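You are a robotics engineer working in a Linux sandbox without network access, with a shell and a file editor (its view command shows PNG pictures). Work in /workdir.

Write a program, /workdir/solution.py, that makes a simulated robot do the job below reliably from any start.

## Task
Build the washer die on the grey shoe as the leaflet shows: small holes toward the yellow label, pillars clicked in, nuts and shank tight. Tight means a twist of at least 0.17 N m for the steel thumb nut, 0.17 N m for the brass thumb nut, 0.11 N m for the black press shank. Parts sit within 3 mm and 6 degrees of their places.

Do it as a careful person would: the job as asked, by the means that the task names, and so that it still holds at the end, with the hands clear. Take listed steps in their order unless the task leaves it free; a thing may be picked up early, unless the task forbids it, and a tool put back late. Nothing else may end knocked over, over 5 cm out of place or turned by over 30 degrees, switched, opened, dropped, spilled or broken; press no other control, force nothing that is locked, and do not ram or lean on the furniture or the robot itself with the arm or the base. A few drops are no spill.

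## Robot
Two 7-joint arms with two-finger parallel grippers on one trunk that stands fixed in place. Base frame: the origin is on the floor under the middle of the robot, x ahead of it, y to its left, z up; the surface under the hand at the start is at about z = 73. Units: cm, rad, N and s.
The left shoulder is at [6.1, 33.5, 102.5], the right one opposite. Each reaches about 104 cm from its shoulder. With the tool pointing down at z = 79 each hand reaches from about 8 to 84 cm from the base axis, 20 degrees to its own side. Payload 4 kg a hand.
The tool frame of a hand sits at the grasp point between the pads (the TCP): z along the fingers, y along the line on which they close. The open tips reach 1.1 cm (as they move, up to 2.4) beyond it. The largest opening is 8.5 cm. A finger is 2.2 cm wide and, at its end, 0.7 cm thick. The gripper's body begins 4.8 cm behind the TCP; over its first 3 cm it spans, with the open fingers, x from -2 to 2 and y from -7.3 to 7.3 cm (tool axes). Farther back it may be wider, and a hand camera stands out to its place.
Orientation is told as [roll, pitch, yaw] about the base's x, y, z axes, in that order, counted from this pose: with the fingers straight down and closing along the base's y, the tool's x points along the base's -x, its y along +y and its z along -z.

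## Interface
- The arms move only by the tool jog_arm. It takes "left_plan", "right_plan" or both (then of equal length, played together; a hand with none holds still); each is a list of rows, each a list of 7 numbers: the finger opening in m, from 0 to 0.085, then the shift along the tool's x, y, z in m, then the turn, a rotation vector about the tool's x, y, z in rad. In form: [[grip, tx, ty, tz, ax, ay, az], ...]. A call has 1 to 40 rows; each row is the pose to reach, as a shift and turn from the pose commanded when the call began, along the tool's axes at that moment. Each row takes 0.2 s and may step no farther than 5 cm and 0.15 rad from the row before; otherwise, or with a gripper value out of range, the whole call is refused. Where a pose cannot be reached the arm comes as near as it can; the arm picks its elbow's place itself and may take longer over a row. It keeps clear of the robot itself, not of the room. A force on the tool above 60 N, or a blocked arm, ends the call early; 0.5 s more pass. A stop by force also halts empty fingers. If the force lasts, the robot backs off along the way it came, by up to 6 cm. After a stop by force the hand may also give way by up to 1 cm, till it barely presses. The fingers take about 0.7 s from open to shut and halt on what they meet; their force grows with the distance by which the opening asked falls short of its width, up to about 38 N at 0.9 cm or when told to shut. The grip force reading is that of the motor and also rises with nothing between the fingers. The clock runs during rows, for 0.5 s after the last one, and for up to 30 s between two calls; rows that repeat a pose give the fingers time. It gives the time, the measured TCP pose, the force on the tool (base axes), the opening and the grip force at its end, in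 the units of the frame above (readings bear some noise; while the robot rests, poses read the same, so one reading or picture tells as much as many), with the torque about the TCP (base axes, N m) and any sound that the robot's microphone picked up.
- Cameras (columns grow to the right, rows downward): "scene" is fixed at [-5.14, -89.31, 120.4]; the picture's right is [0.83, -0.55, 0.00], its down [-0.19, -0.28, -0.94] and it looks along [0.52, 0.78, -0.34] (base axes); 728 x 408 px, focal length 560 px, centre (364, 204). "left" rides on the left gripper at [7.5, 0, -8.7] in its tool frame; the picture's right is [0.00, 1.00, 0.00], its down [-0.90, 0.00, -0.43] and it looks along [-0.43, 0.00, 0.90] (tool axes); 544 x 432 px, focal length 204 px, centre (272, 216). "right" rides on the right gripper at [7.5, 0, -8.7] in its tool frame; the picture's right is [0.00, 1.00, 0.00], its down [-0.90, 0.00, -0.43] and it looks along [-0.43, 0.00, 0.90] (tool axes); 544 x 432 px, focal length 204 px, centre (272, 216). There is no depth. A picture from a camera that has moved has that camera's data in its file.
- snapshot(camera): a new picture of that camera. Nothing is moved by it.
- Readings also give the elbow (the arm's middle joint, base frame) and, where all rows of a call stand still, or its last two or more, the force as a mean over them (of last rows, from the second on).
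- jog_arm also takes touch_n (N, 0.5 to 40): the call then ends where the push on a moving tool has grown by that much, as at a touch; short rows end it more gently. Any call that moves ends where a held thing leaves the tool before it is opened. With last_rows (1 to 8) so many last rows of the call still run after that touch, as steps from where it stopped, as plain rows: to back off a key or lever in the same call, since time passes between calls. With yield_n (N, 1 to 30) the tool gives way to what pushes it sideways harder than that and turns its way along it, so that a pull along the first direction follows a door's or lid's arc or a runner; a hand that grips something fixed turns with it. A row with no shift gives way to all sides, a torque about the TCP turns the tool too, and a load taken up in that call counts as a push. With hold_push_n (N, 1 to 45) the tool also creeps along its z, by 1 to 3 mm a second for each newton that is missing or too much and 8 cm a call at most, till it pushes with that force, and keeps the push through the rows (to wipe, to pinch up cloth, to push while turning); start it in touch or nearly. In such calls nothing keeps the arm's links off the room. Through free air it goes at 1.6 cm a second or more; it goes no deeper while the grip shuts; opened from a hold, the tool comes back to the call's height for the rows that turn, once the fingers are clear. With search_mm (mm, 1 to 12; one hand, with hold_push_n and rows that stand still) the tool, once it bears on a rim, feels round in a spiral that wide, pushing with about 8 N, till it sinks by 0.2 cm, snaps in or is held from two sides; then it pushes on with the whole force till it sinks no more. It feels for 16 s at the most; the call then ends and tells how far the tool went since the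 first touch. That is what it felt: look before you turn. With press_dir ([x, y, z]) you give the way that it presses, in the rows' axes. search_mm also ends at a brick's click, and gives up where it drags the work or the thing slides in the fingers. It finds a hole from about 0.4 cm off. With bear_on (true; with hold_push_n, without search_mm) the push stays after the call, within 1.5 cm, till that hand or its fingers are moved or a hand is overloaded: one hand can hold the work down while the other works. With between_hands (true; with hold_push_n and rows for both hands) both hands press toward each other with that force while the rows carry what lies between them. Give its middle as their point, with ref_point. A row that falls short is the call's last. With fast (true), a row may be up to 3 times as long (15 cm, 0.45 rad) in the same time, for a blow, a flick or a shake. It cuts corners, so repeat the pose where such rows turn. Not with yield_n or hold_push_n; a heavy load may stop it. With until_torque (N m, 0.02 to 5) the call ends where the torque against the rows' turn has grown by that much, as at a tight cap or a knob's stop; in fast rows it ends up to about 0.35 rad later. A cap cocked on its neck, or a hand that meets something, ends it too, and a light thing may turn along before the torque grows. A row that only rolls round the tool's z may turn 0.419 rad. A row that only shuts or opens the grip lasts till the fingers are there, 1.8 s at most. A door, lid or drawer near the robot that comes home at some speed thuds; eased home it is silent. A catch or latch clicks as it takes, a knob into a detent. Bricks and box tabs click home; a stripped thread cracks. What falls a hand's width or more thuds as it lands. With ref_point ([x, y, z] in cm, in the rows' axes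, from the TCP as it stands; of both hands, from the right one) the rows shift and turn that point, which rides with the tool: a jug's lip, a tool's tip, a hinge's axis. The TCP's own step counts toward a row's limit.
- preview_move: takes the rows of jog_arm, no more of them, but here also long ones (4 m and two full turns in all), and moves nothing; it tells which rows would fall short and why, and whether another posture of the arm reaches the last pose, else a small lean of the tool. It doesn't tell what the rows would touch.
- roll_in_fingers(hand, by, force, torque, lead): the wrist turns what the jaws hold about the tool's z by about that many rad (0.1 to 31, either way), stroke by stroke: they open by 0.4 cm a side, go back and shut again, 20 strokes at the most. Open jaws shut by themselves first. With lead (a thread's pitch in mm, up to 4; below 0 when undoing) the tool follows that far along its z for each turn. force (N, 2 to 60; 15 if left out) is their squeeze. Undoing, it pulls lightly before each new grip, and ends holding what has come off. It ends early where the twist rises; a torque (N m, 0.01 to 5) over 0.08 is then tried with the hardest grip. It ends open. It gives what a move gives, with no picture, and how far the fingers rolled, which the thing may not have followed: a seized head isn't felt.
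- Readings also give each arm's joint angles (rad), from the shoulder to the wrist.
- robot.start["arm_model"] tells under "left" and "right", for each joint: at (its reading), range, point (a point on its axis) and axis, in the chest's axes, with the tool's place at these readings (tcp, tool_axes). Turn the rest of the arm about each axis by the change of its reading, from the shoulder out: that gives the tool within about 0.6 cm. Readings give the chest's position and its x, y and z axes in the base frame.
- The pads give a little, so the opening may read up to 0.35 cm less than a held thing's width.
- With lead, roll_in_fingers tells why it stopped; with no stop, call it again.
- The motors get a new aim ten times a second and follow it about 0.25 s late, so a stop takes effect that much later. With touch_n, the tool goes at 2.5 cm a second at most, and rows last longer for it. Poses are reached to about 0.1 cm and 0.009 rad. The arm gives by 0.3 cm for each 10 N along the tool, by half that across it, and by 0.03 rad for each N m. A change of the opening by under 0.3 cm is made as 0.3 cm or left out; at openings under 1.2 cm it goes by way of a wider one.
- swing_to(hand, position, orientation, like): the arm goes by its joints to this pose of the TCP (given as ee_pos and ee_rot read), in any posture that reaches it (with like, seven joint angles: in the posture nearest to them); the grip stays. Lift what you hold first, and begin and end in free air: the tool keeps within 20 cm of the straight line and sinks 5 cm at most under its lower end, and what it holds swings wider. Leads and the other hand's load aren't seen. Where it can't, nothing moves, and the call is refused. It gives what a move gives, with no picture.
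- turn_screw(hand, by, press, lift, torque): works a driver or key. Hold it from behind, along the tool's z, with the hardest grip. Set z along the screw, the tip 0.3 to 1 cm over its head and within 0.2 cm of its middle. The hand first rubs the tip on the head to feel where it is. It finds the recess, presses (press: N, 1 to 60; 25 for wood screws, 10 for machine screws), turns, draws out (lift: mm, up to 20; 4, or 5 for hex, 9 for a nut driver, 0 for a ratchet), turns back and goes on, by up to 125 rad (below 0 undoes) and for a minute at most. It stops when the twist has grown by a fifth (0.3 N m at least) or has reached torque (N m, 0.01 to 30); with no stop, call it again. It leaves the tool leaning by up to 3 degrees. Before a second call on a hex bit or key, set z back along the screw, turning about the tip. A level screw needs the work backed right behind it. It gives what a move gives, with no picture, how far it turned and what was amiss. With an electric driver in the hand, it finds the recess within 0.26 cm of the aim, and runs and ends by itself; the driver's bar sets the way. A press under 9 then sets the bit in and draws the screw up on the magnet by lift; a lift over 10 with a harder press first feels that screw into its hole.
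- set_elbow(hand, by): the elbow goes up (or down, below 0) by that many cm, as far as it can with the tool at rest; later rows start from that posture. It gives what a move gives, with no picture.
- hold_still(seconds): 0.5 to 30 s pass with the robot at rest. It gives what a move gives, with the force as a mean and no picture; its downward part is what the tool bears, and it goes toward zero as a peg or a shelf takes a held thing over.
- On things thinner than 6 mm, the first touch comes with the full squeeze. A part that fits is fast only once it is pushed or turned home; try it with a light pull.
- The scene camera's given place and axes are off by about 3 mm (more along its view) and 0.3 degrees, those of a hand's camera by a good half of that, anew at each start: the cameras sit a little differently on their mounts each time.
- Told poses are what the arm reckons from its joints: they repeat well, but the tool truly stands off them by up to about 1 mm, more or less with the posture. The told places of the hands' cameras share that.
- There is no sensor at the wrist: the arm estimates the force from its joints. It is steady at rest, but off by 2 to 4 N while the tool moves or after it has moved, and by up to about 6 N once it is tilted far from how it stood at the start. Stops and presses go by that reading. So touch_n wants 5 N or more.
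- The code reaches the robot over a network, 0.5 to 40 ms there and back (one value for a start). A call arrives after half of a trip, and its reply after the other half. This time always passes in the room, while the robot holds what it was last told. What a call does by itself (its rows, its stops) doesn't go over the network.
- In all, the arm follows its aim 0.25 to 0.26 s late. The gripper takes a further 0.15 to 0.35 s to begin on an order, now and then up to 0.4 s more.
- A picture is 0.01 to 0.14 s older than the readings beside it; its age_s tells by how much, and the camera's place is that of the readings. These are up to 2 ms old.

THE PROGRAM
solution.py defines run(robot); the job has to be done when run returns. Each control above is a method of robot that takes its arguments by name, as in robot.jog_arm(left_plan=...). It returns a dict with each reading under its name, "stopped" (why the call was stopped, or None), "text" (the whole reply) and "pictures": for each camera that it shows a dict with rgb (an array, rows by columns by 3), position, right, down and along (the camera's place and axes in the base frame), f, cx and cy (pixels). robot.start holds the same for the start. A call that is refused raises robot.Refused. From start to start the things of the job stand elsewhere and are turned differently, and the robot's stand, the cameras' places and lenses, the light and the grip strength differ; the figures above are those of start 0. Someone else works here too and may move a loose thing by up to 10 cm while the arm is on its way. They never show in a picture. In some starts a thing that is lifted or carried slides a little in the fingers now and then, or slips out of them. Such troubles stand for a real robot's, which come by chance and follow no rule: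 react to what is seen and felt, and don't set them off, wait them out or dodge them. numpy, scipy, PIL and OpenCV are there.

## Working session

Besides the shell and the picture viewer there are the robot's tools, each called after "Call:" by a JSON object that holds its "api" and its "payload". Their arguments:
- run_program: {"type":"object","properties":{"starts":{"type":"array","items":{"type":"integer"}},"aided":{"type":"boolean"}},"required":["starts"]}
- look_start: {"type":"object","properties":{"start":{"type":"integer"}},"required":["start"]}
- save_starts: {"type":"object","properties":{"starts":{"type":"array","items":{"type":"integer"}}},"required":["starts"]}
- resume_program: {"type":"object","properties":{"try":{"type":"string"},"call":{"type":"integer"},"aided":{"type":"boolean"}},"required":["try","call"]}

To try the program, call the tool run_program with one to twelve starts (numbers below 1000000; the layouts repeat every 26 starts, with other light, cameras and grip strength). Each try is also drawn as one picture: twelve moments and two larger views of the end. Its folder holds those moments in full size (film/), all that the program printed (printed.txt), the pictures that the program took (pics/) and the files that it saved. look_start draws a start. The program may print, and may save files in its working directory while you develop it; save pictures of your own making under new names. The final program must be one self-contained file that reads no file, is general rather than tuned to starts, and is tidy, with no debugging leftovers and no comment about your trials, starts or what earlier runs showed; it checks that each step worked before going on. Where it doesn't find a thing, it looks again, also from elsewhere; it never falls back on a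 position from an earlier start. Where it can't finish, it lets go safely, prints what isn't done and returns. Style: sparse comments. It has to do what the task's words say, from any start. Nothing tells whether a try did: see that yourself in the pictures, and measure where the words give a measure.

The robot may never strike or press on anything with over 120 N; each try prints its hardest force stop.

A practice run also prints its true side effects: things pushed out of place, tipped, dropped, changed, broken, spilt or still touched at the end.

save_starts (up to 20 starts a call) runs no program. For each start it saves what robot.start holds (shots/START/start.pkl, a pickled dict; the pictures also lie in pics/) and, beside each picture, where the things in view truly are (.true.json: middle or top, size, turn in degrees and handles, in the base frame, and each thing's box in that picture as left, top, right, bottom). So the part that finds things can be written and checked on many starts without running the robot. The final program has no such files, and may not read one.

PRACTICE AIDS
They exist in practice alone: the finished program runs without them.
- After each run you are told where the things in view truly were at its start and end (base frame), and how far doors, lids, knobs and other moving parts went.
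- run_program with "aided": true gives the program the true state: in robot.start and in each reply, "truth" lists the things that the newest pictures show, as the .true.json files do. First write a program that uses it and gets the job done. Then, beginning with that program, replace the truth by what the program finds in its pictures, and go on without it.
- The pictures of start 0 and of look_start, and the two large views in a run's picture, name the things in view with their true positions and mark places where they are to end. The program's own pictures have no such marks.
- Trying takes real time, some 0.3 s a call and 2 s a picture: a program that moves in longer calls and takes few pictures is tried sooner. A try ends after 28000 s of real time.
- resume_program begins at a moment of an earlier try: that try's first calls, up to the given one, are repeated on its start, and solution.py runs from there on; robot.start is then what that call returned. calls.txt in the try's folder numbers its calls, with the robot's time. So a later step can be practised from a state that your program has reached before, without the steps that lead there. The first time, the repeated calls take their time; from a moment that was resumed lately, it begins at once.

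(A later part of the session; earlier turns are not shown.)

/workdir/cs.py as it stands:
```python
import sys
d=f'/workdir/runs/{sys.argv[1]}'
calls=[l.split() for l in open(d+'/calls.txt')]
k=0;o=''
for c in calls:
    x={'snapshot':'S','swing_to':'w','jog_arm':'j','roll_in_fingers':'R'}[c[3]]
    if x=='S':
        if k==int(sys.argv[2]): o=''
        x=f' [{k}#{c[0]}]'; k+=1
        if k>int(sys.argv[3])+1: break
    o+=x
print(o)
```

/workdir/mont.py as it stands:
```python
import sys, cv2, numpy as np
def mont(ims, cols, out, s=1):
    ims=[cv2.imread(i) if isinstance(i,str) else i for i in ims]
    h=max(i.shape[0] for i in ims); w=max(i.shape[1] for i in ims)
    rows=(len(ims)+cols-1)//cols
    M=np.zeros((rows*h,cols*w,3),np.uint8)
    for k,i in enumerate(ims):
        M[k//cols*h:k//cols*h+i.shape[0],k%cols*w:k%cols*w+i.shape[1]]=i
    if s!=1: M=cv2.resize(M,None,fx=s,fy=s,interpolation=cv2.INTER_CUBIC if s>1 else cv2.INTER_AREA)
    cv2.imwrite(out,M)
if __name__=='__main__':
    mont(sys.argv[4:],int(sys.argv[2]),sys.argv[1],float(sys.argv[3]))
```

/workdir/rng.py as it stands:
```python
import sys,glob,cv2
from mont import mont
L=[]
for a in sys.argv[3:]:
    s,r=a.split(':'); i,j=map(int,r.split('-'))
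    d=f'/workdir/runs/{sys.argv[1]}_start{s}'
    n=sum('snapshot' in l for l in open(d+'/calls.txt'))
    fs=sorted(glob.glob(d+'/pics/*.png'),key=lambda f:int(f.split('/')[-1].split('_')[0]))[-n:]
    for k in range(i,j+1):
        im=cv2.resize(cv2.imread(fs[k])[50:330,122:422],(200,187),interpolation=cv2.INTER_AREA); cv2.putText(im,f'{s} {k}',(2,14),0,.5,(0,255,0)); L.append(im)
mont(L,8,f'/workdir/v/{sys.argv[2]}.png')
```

View /workdir/v/c.png

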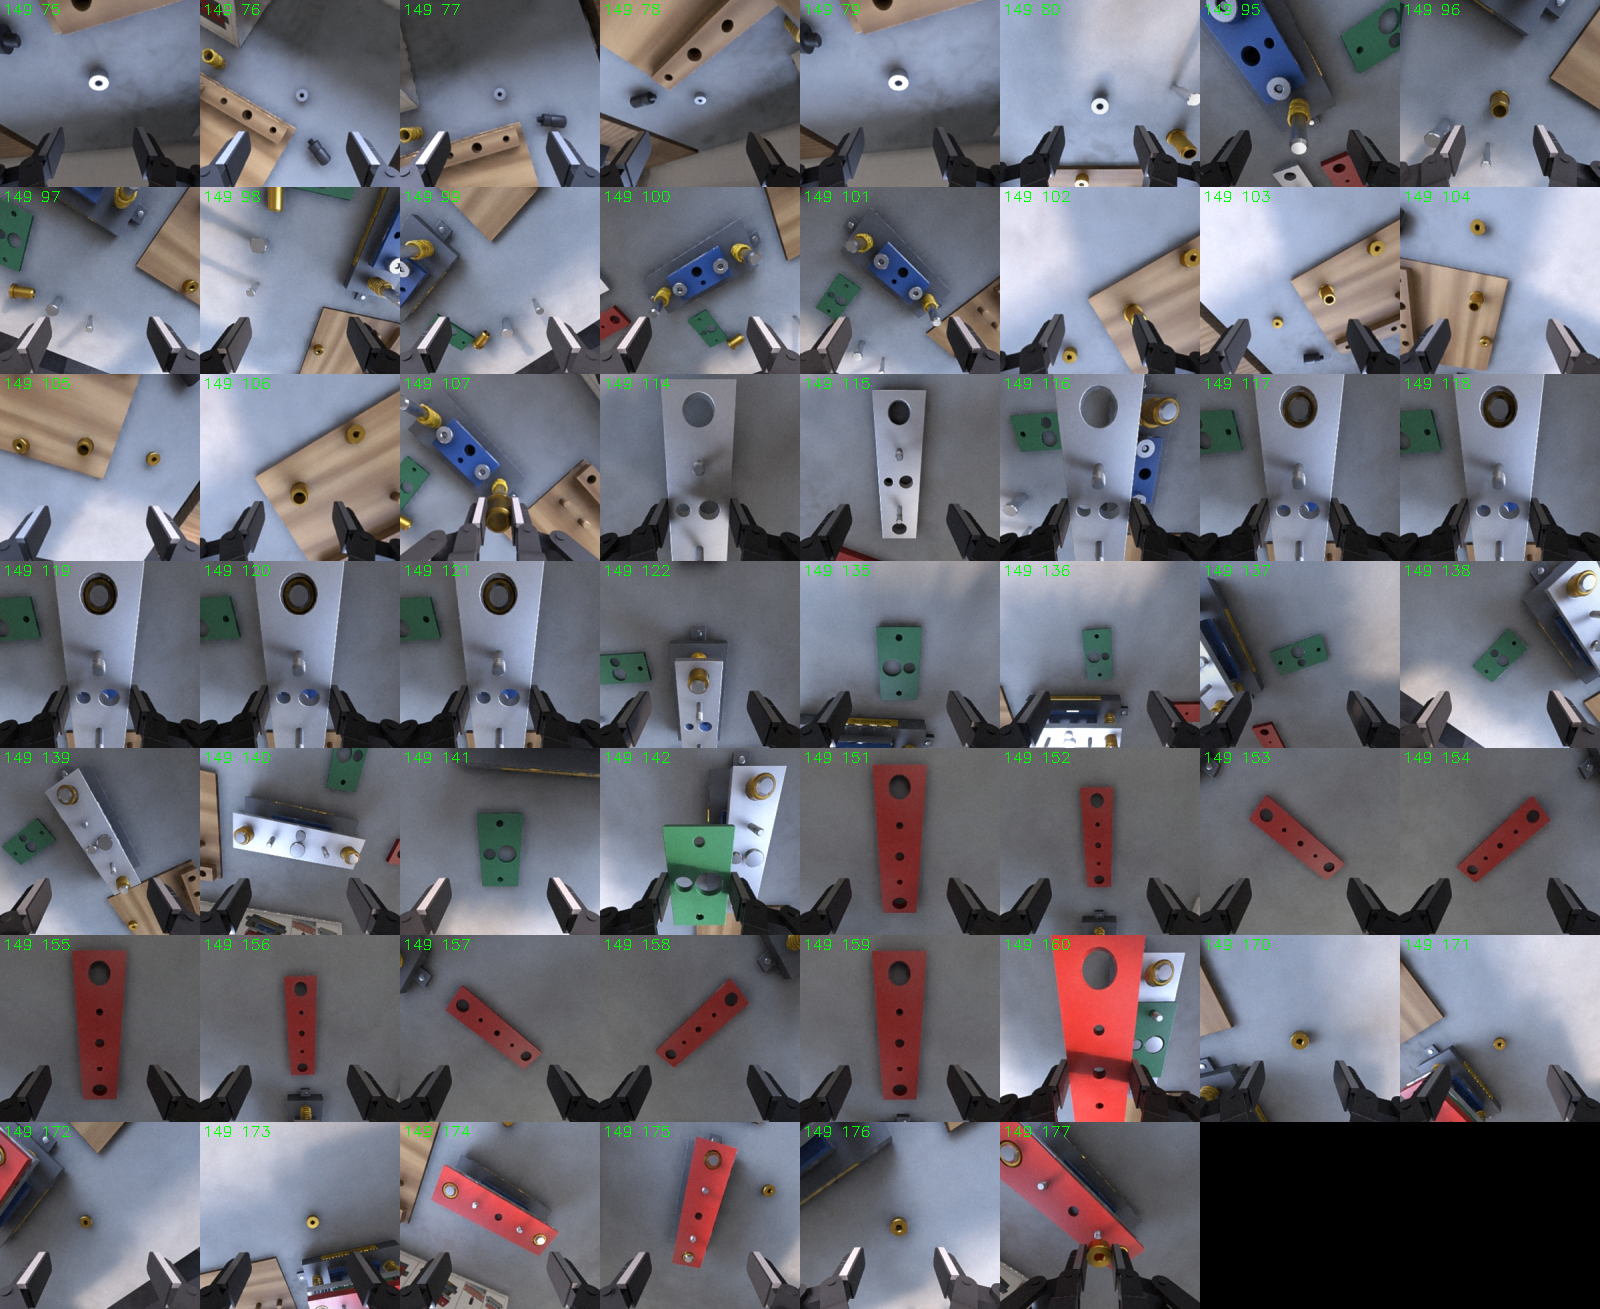

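View /workdir/v/d.png

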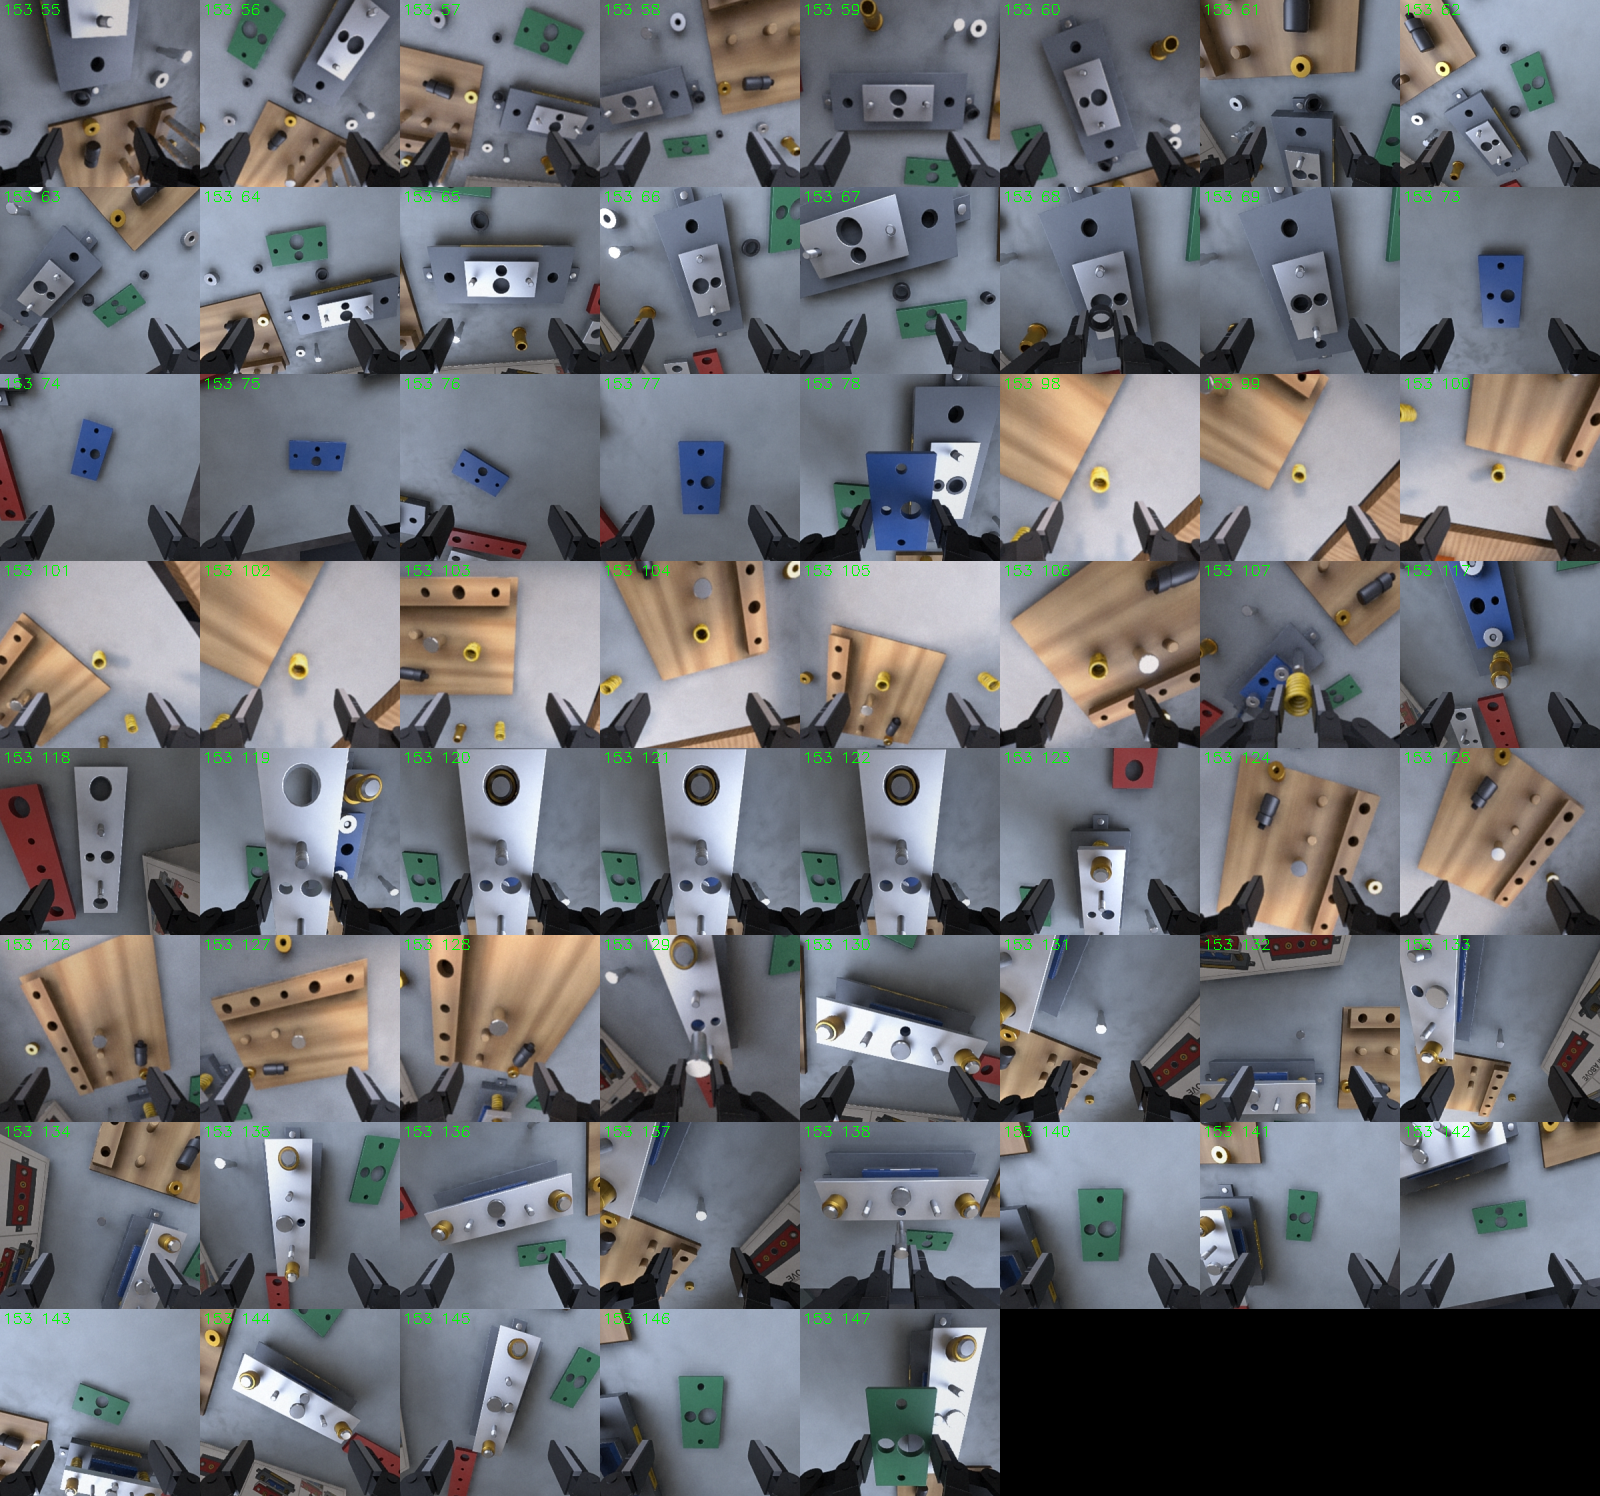

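View /workdir/v/e.png

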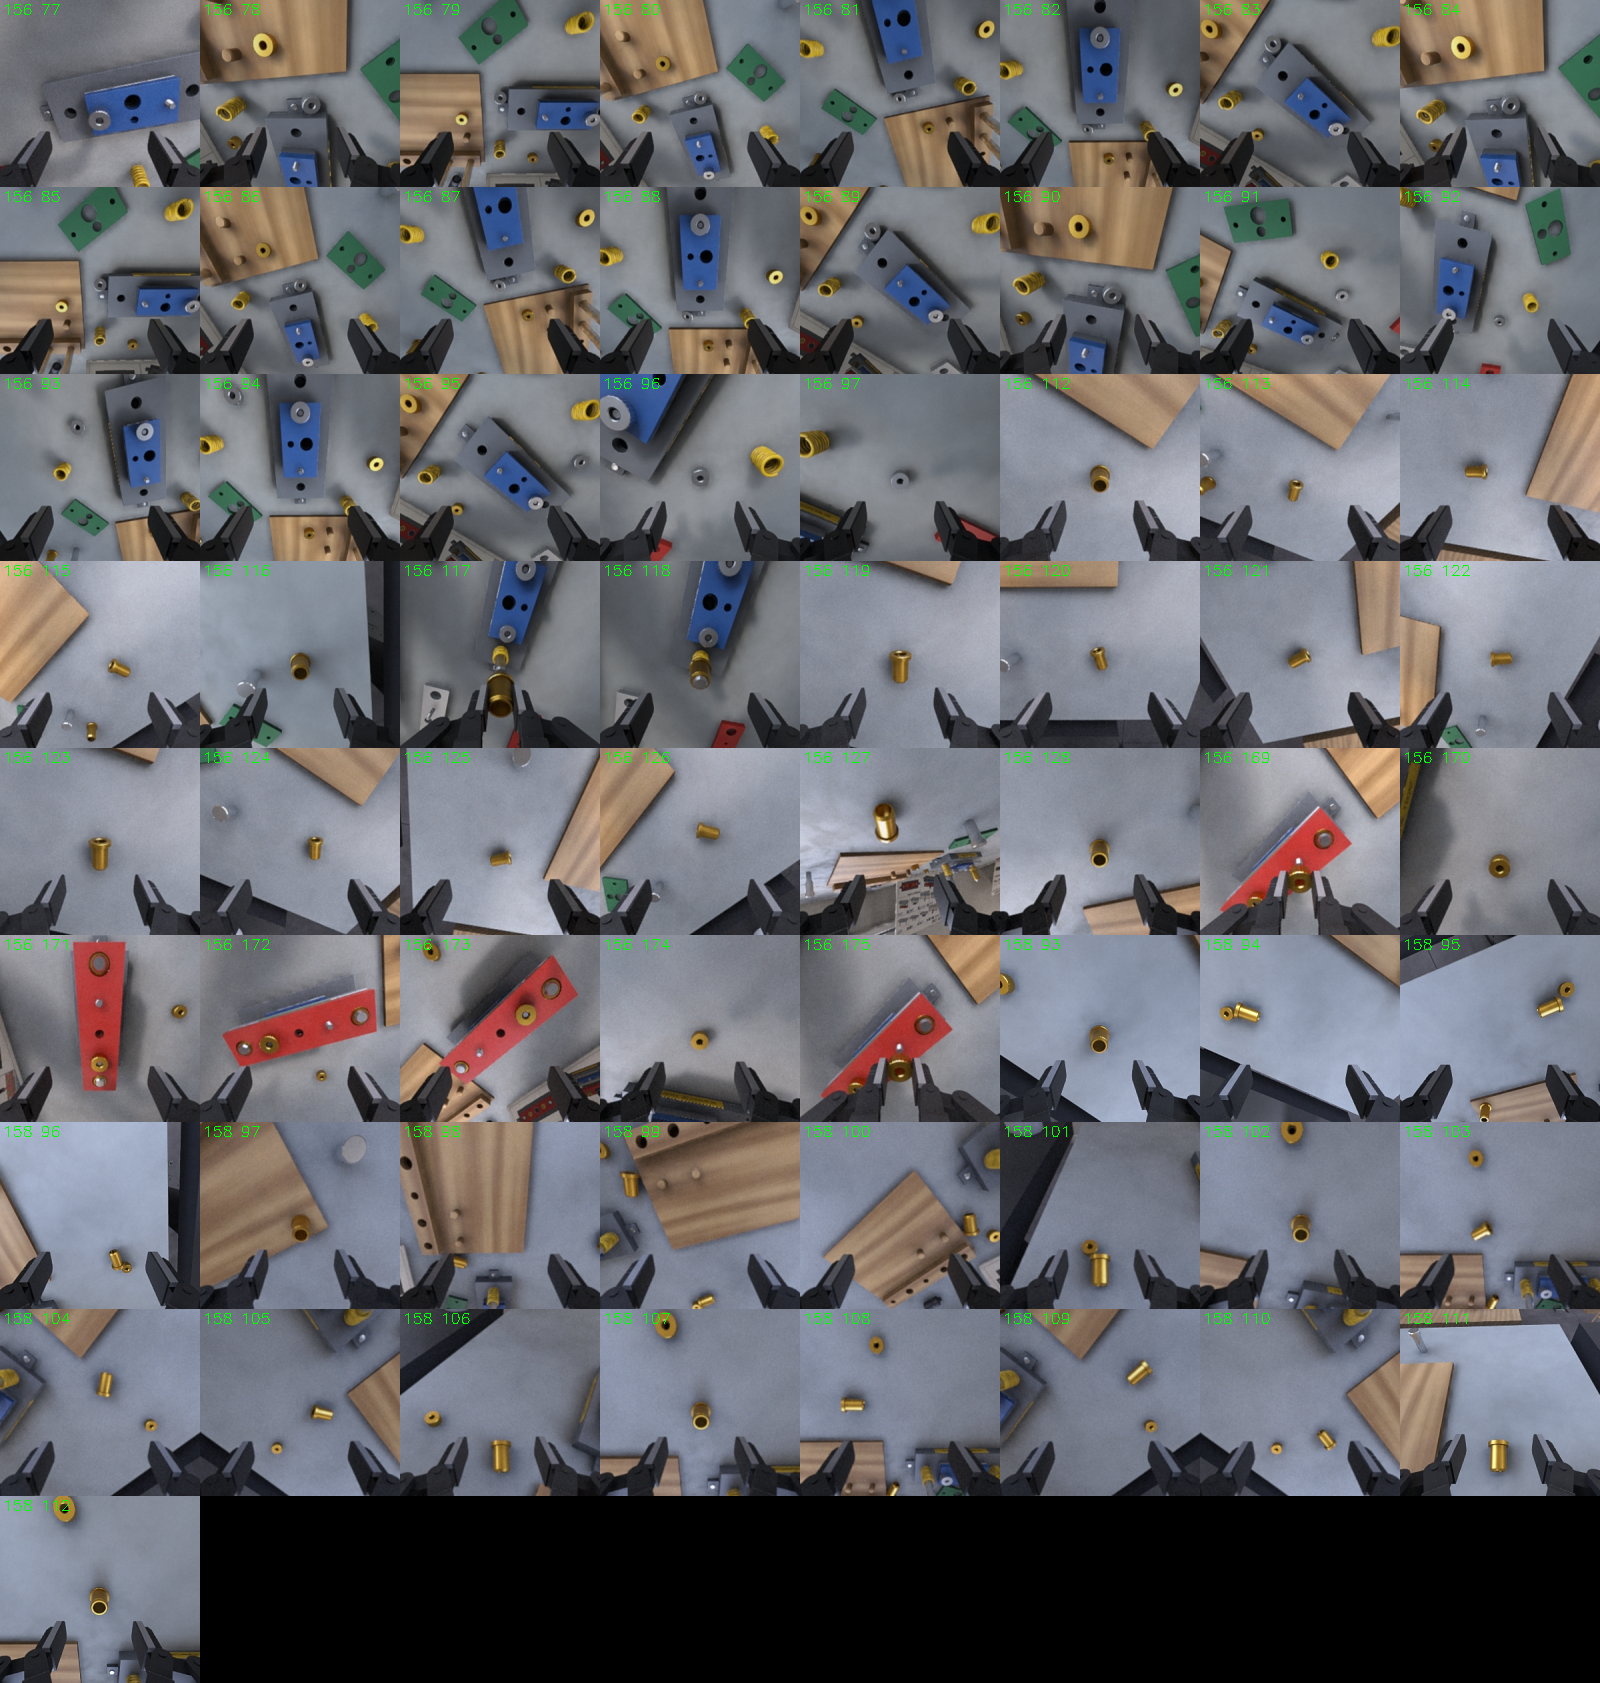

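```bash
cd /workdir && python3 rng.py 038 c 152:73-80 152:143-157 154:58-67 154:143-150 157:64-70 159:58-65 159:110-117; for a in "152 74 76" "152 144 146" "152 148 151" "154 58 61" "154 143 146" "157 64 66" "159 58 61" "159 110 113"; do set -- $a; echo -n "$1:"; python3 cs.py 038_start$1 $2 $3; done; for d in runs/038_*; do echo -n "$(grep -c roll_in $d/calls.txt) "; done; echo; cmp solution.py solution_038.py && cmp solution.py runs/038_start148/solution.py && echo same; grep -n '#' solution.py | grep -v -- '-----' | sed 's/.*#/#/' 
```

```text
152: [74#293]jjjjjjw [75#301]ww [76#304]ww
152: [144#792]jjjjjwjjwww [145#804]w [146#806]www
152: [148#817]jjjjjwwwwwwjjjjjjjww [149#838]jjjjjjw [150#846]w [151#848]ww
154: [58#150]jjjjjwwjjjjjjjwwjww [59#170]jjjjjwjw [60#179]w [61#181]w
154: [143#812]wwjww [144#818]jjjjjw [145#825]ww [146#828]wwww
157: [64#242]jjjjjjw [65#250]ww [66#253]w
159: [58#187]jww [59#191]jjjjjjw [60#199]w [61#201]w
159: [110#518]jjjjjwj [111#526]jjjjjjjjwjjjjjjjj [112#544]w [113#546]w
14 14 14 14 14 14 14 14 14 14 14 14 
same
# cm for each N
# Ranges of lightness, yellowness and redness.
# set down on a free spot
# supposed to be on its way into a seat
# planes over the whole table with edges that are not to count
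# A straight edge that runs on past both ends is no such part.
# kinds that may have fallen over, with where they were last
# plates that have dropped, with where their own x axis then pointed
# -1 for plates whose own x axis runs against that of their model
# planes with the edges that belonged to no known thing in the first pictures
# how much wider the fingers are before and after
# how far the part can slide down and stay held
# how far over its place the part first meets the work
# what it is lined up with
# a surface that the fingers must stay above
# how far over its place a thread or a snap holds it up
# the part is only tried here, and taken out again
# held by its faces, it is set down leaning and sinks flat as the fingers open
# the tips keep clear of the large holes
# so little is as likely an error of the fit
# higher when the load has slid down
# it only tips in the fingers
# a light push starts the thread
# a weak grip slips before the higher twist
# its last spot was of no use
```

View /workdir/v/c.png

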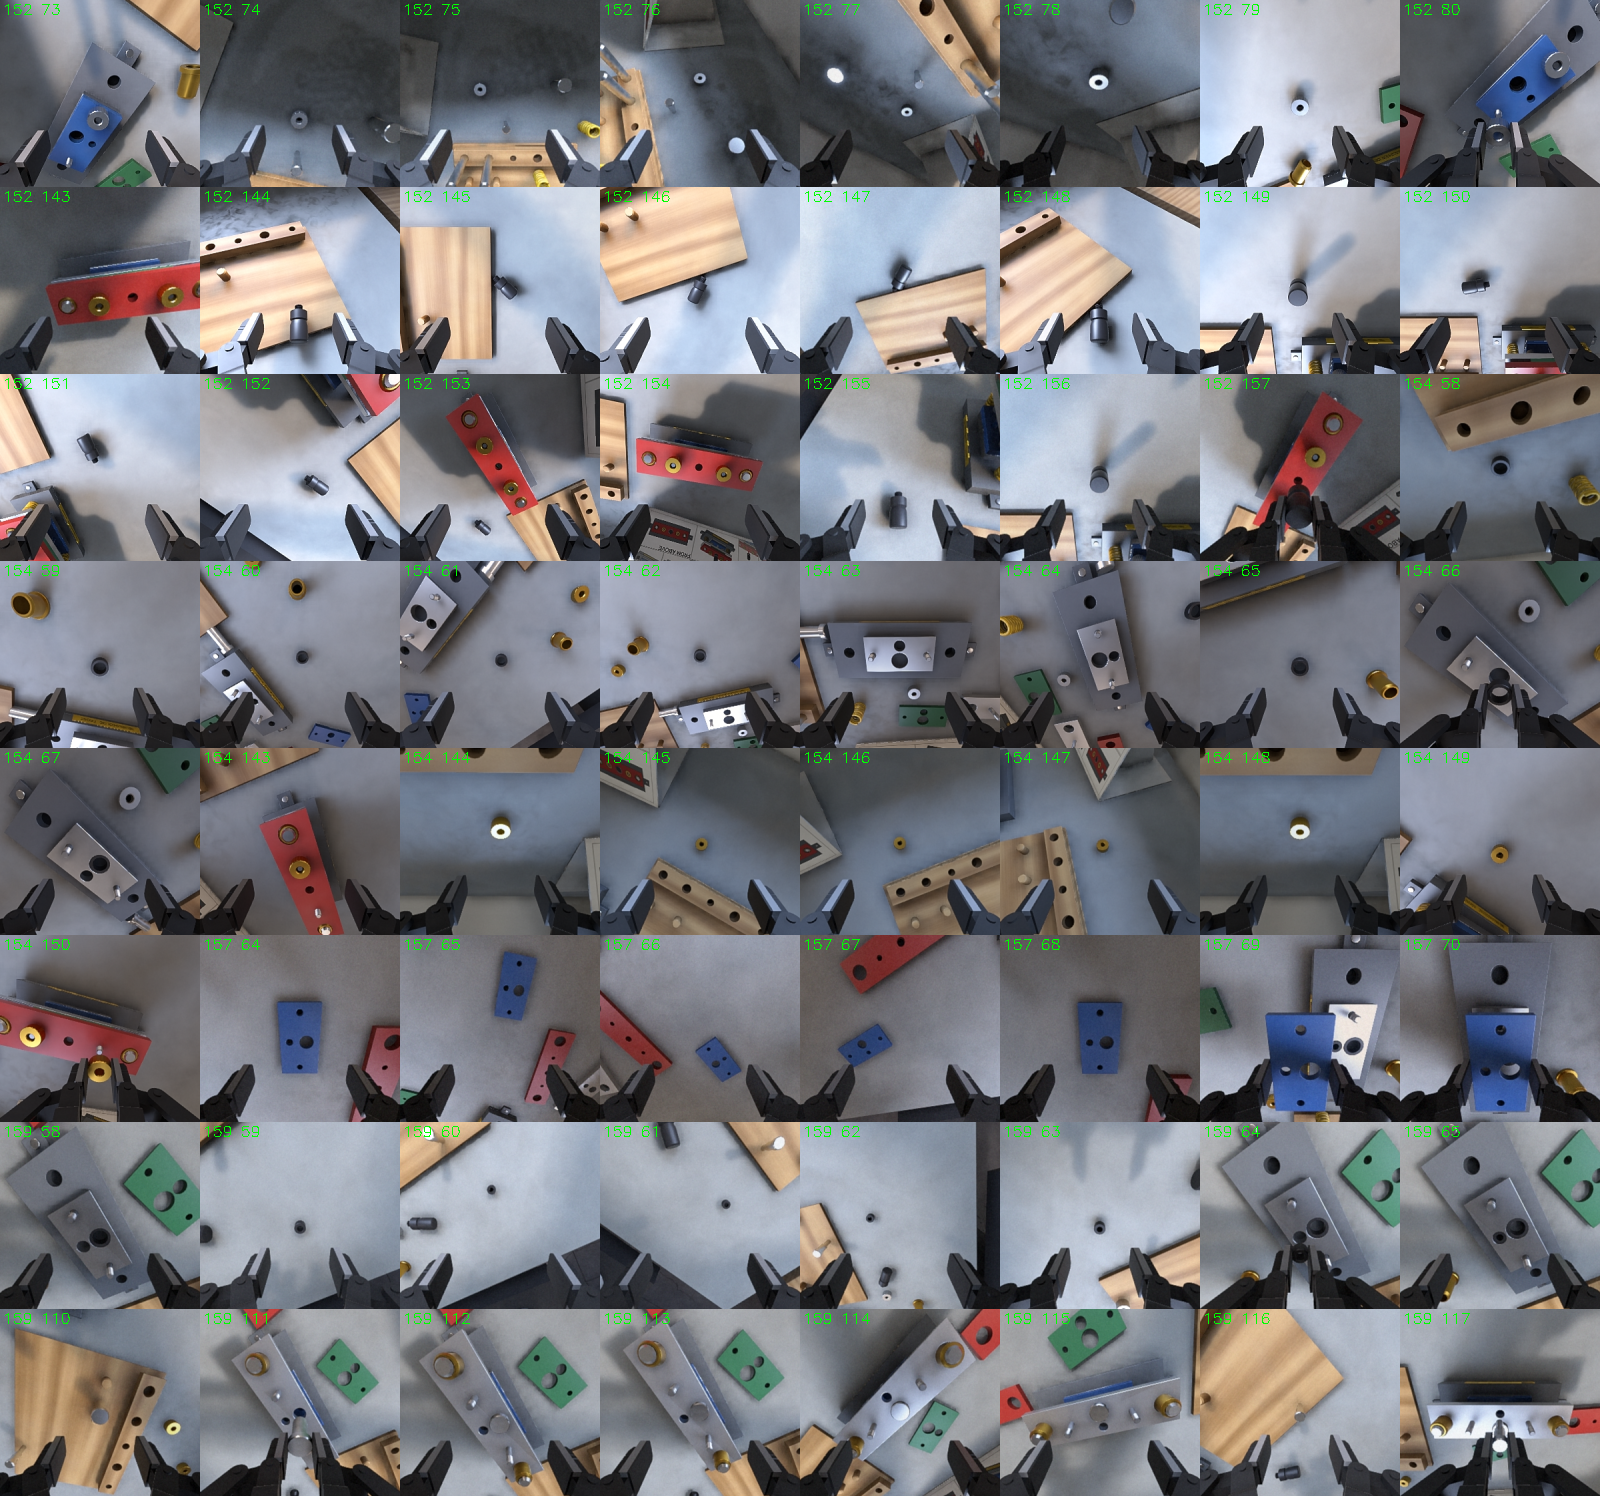

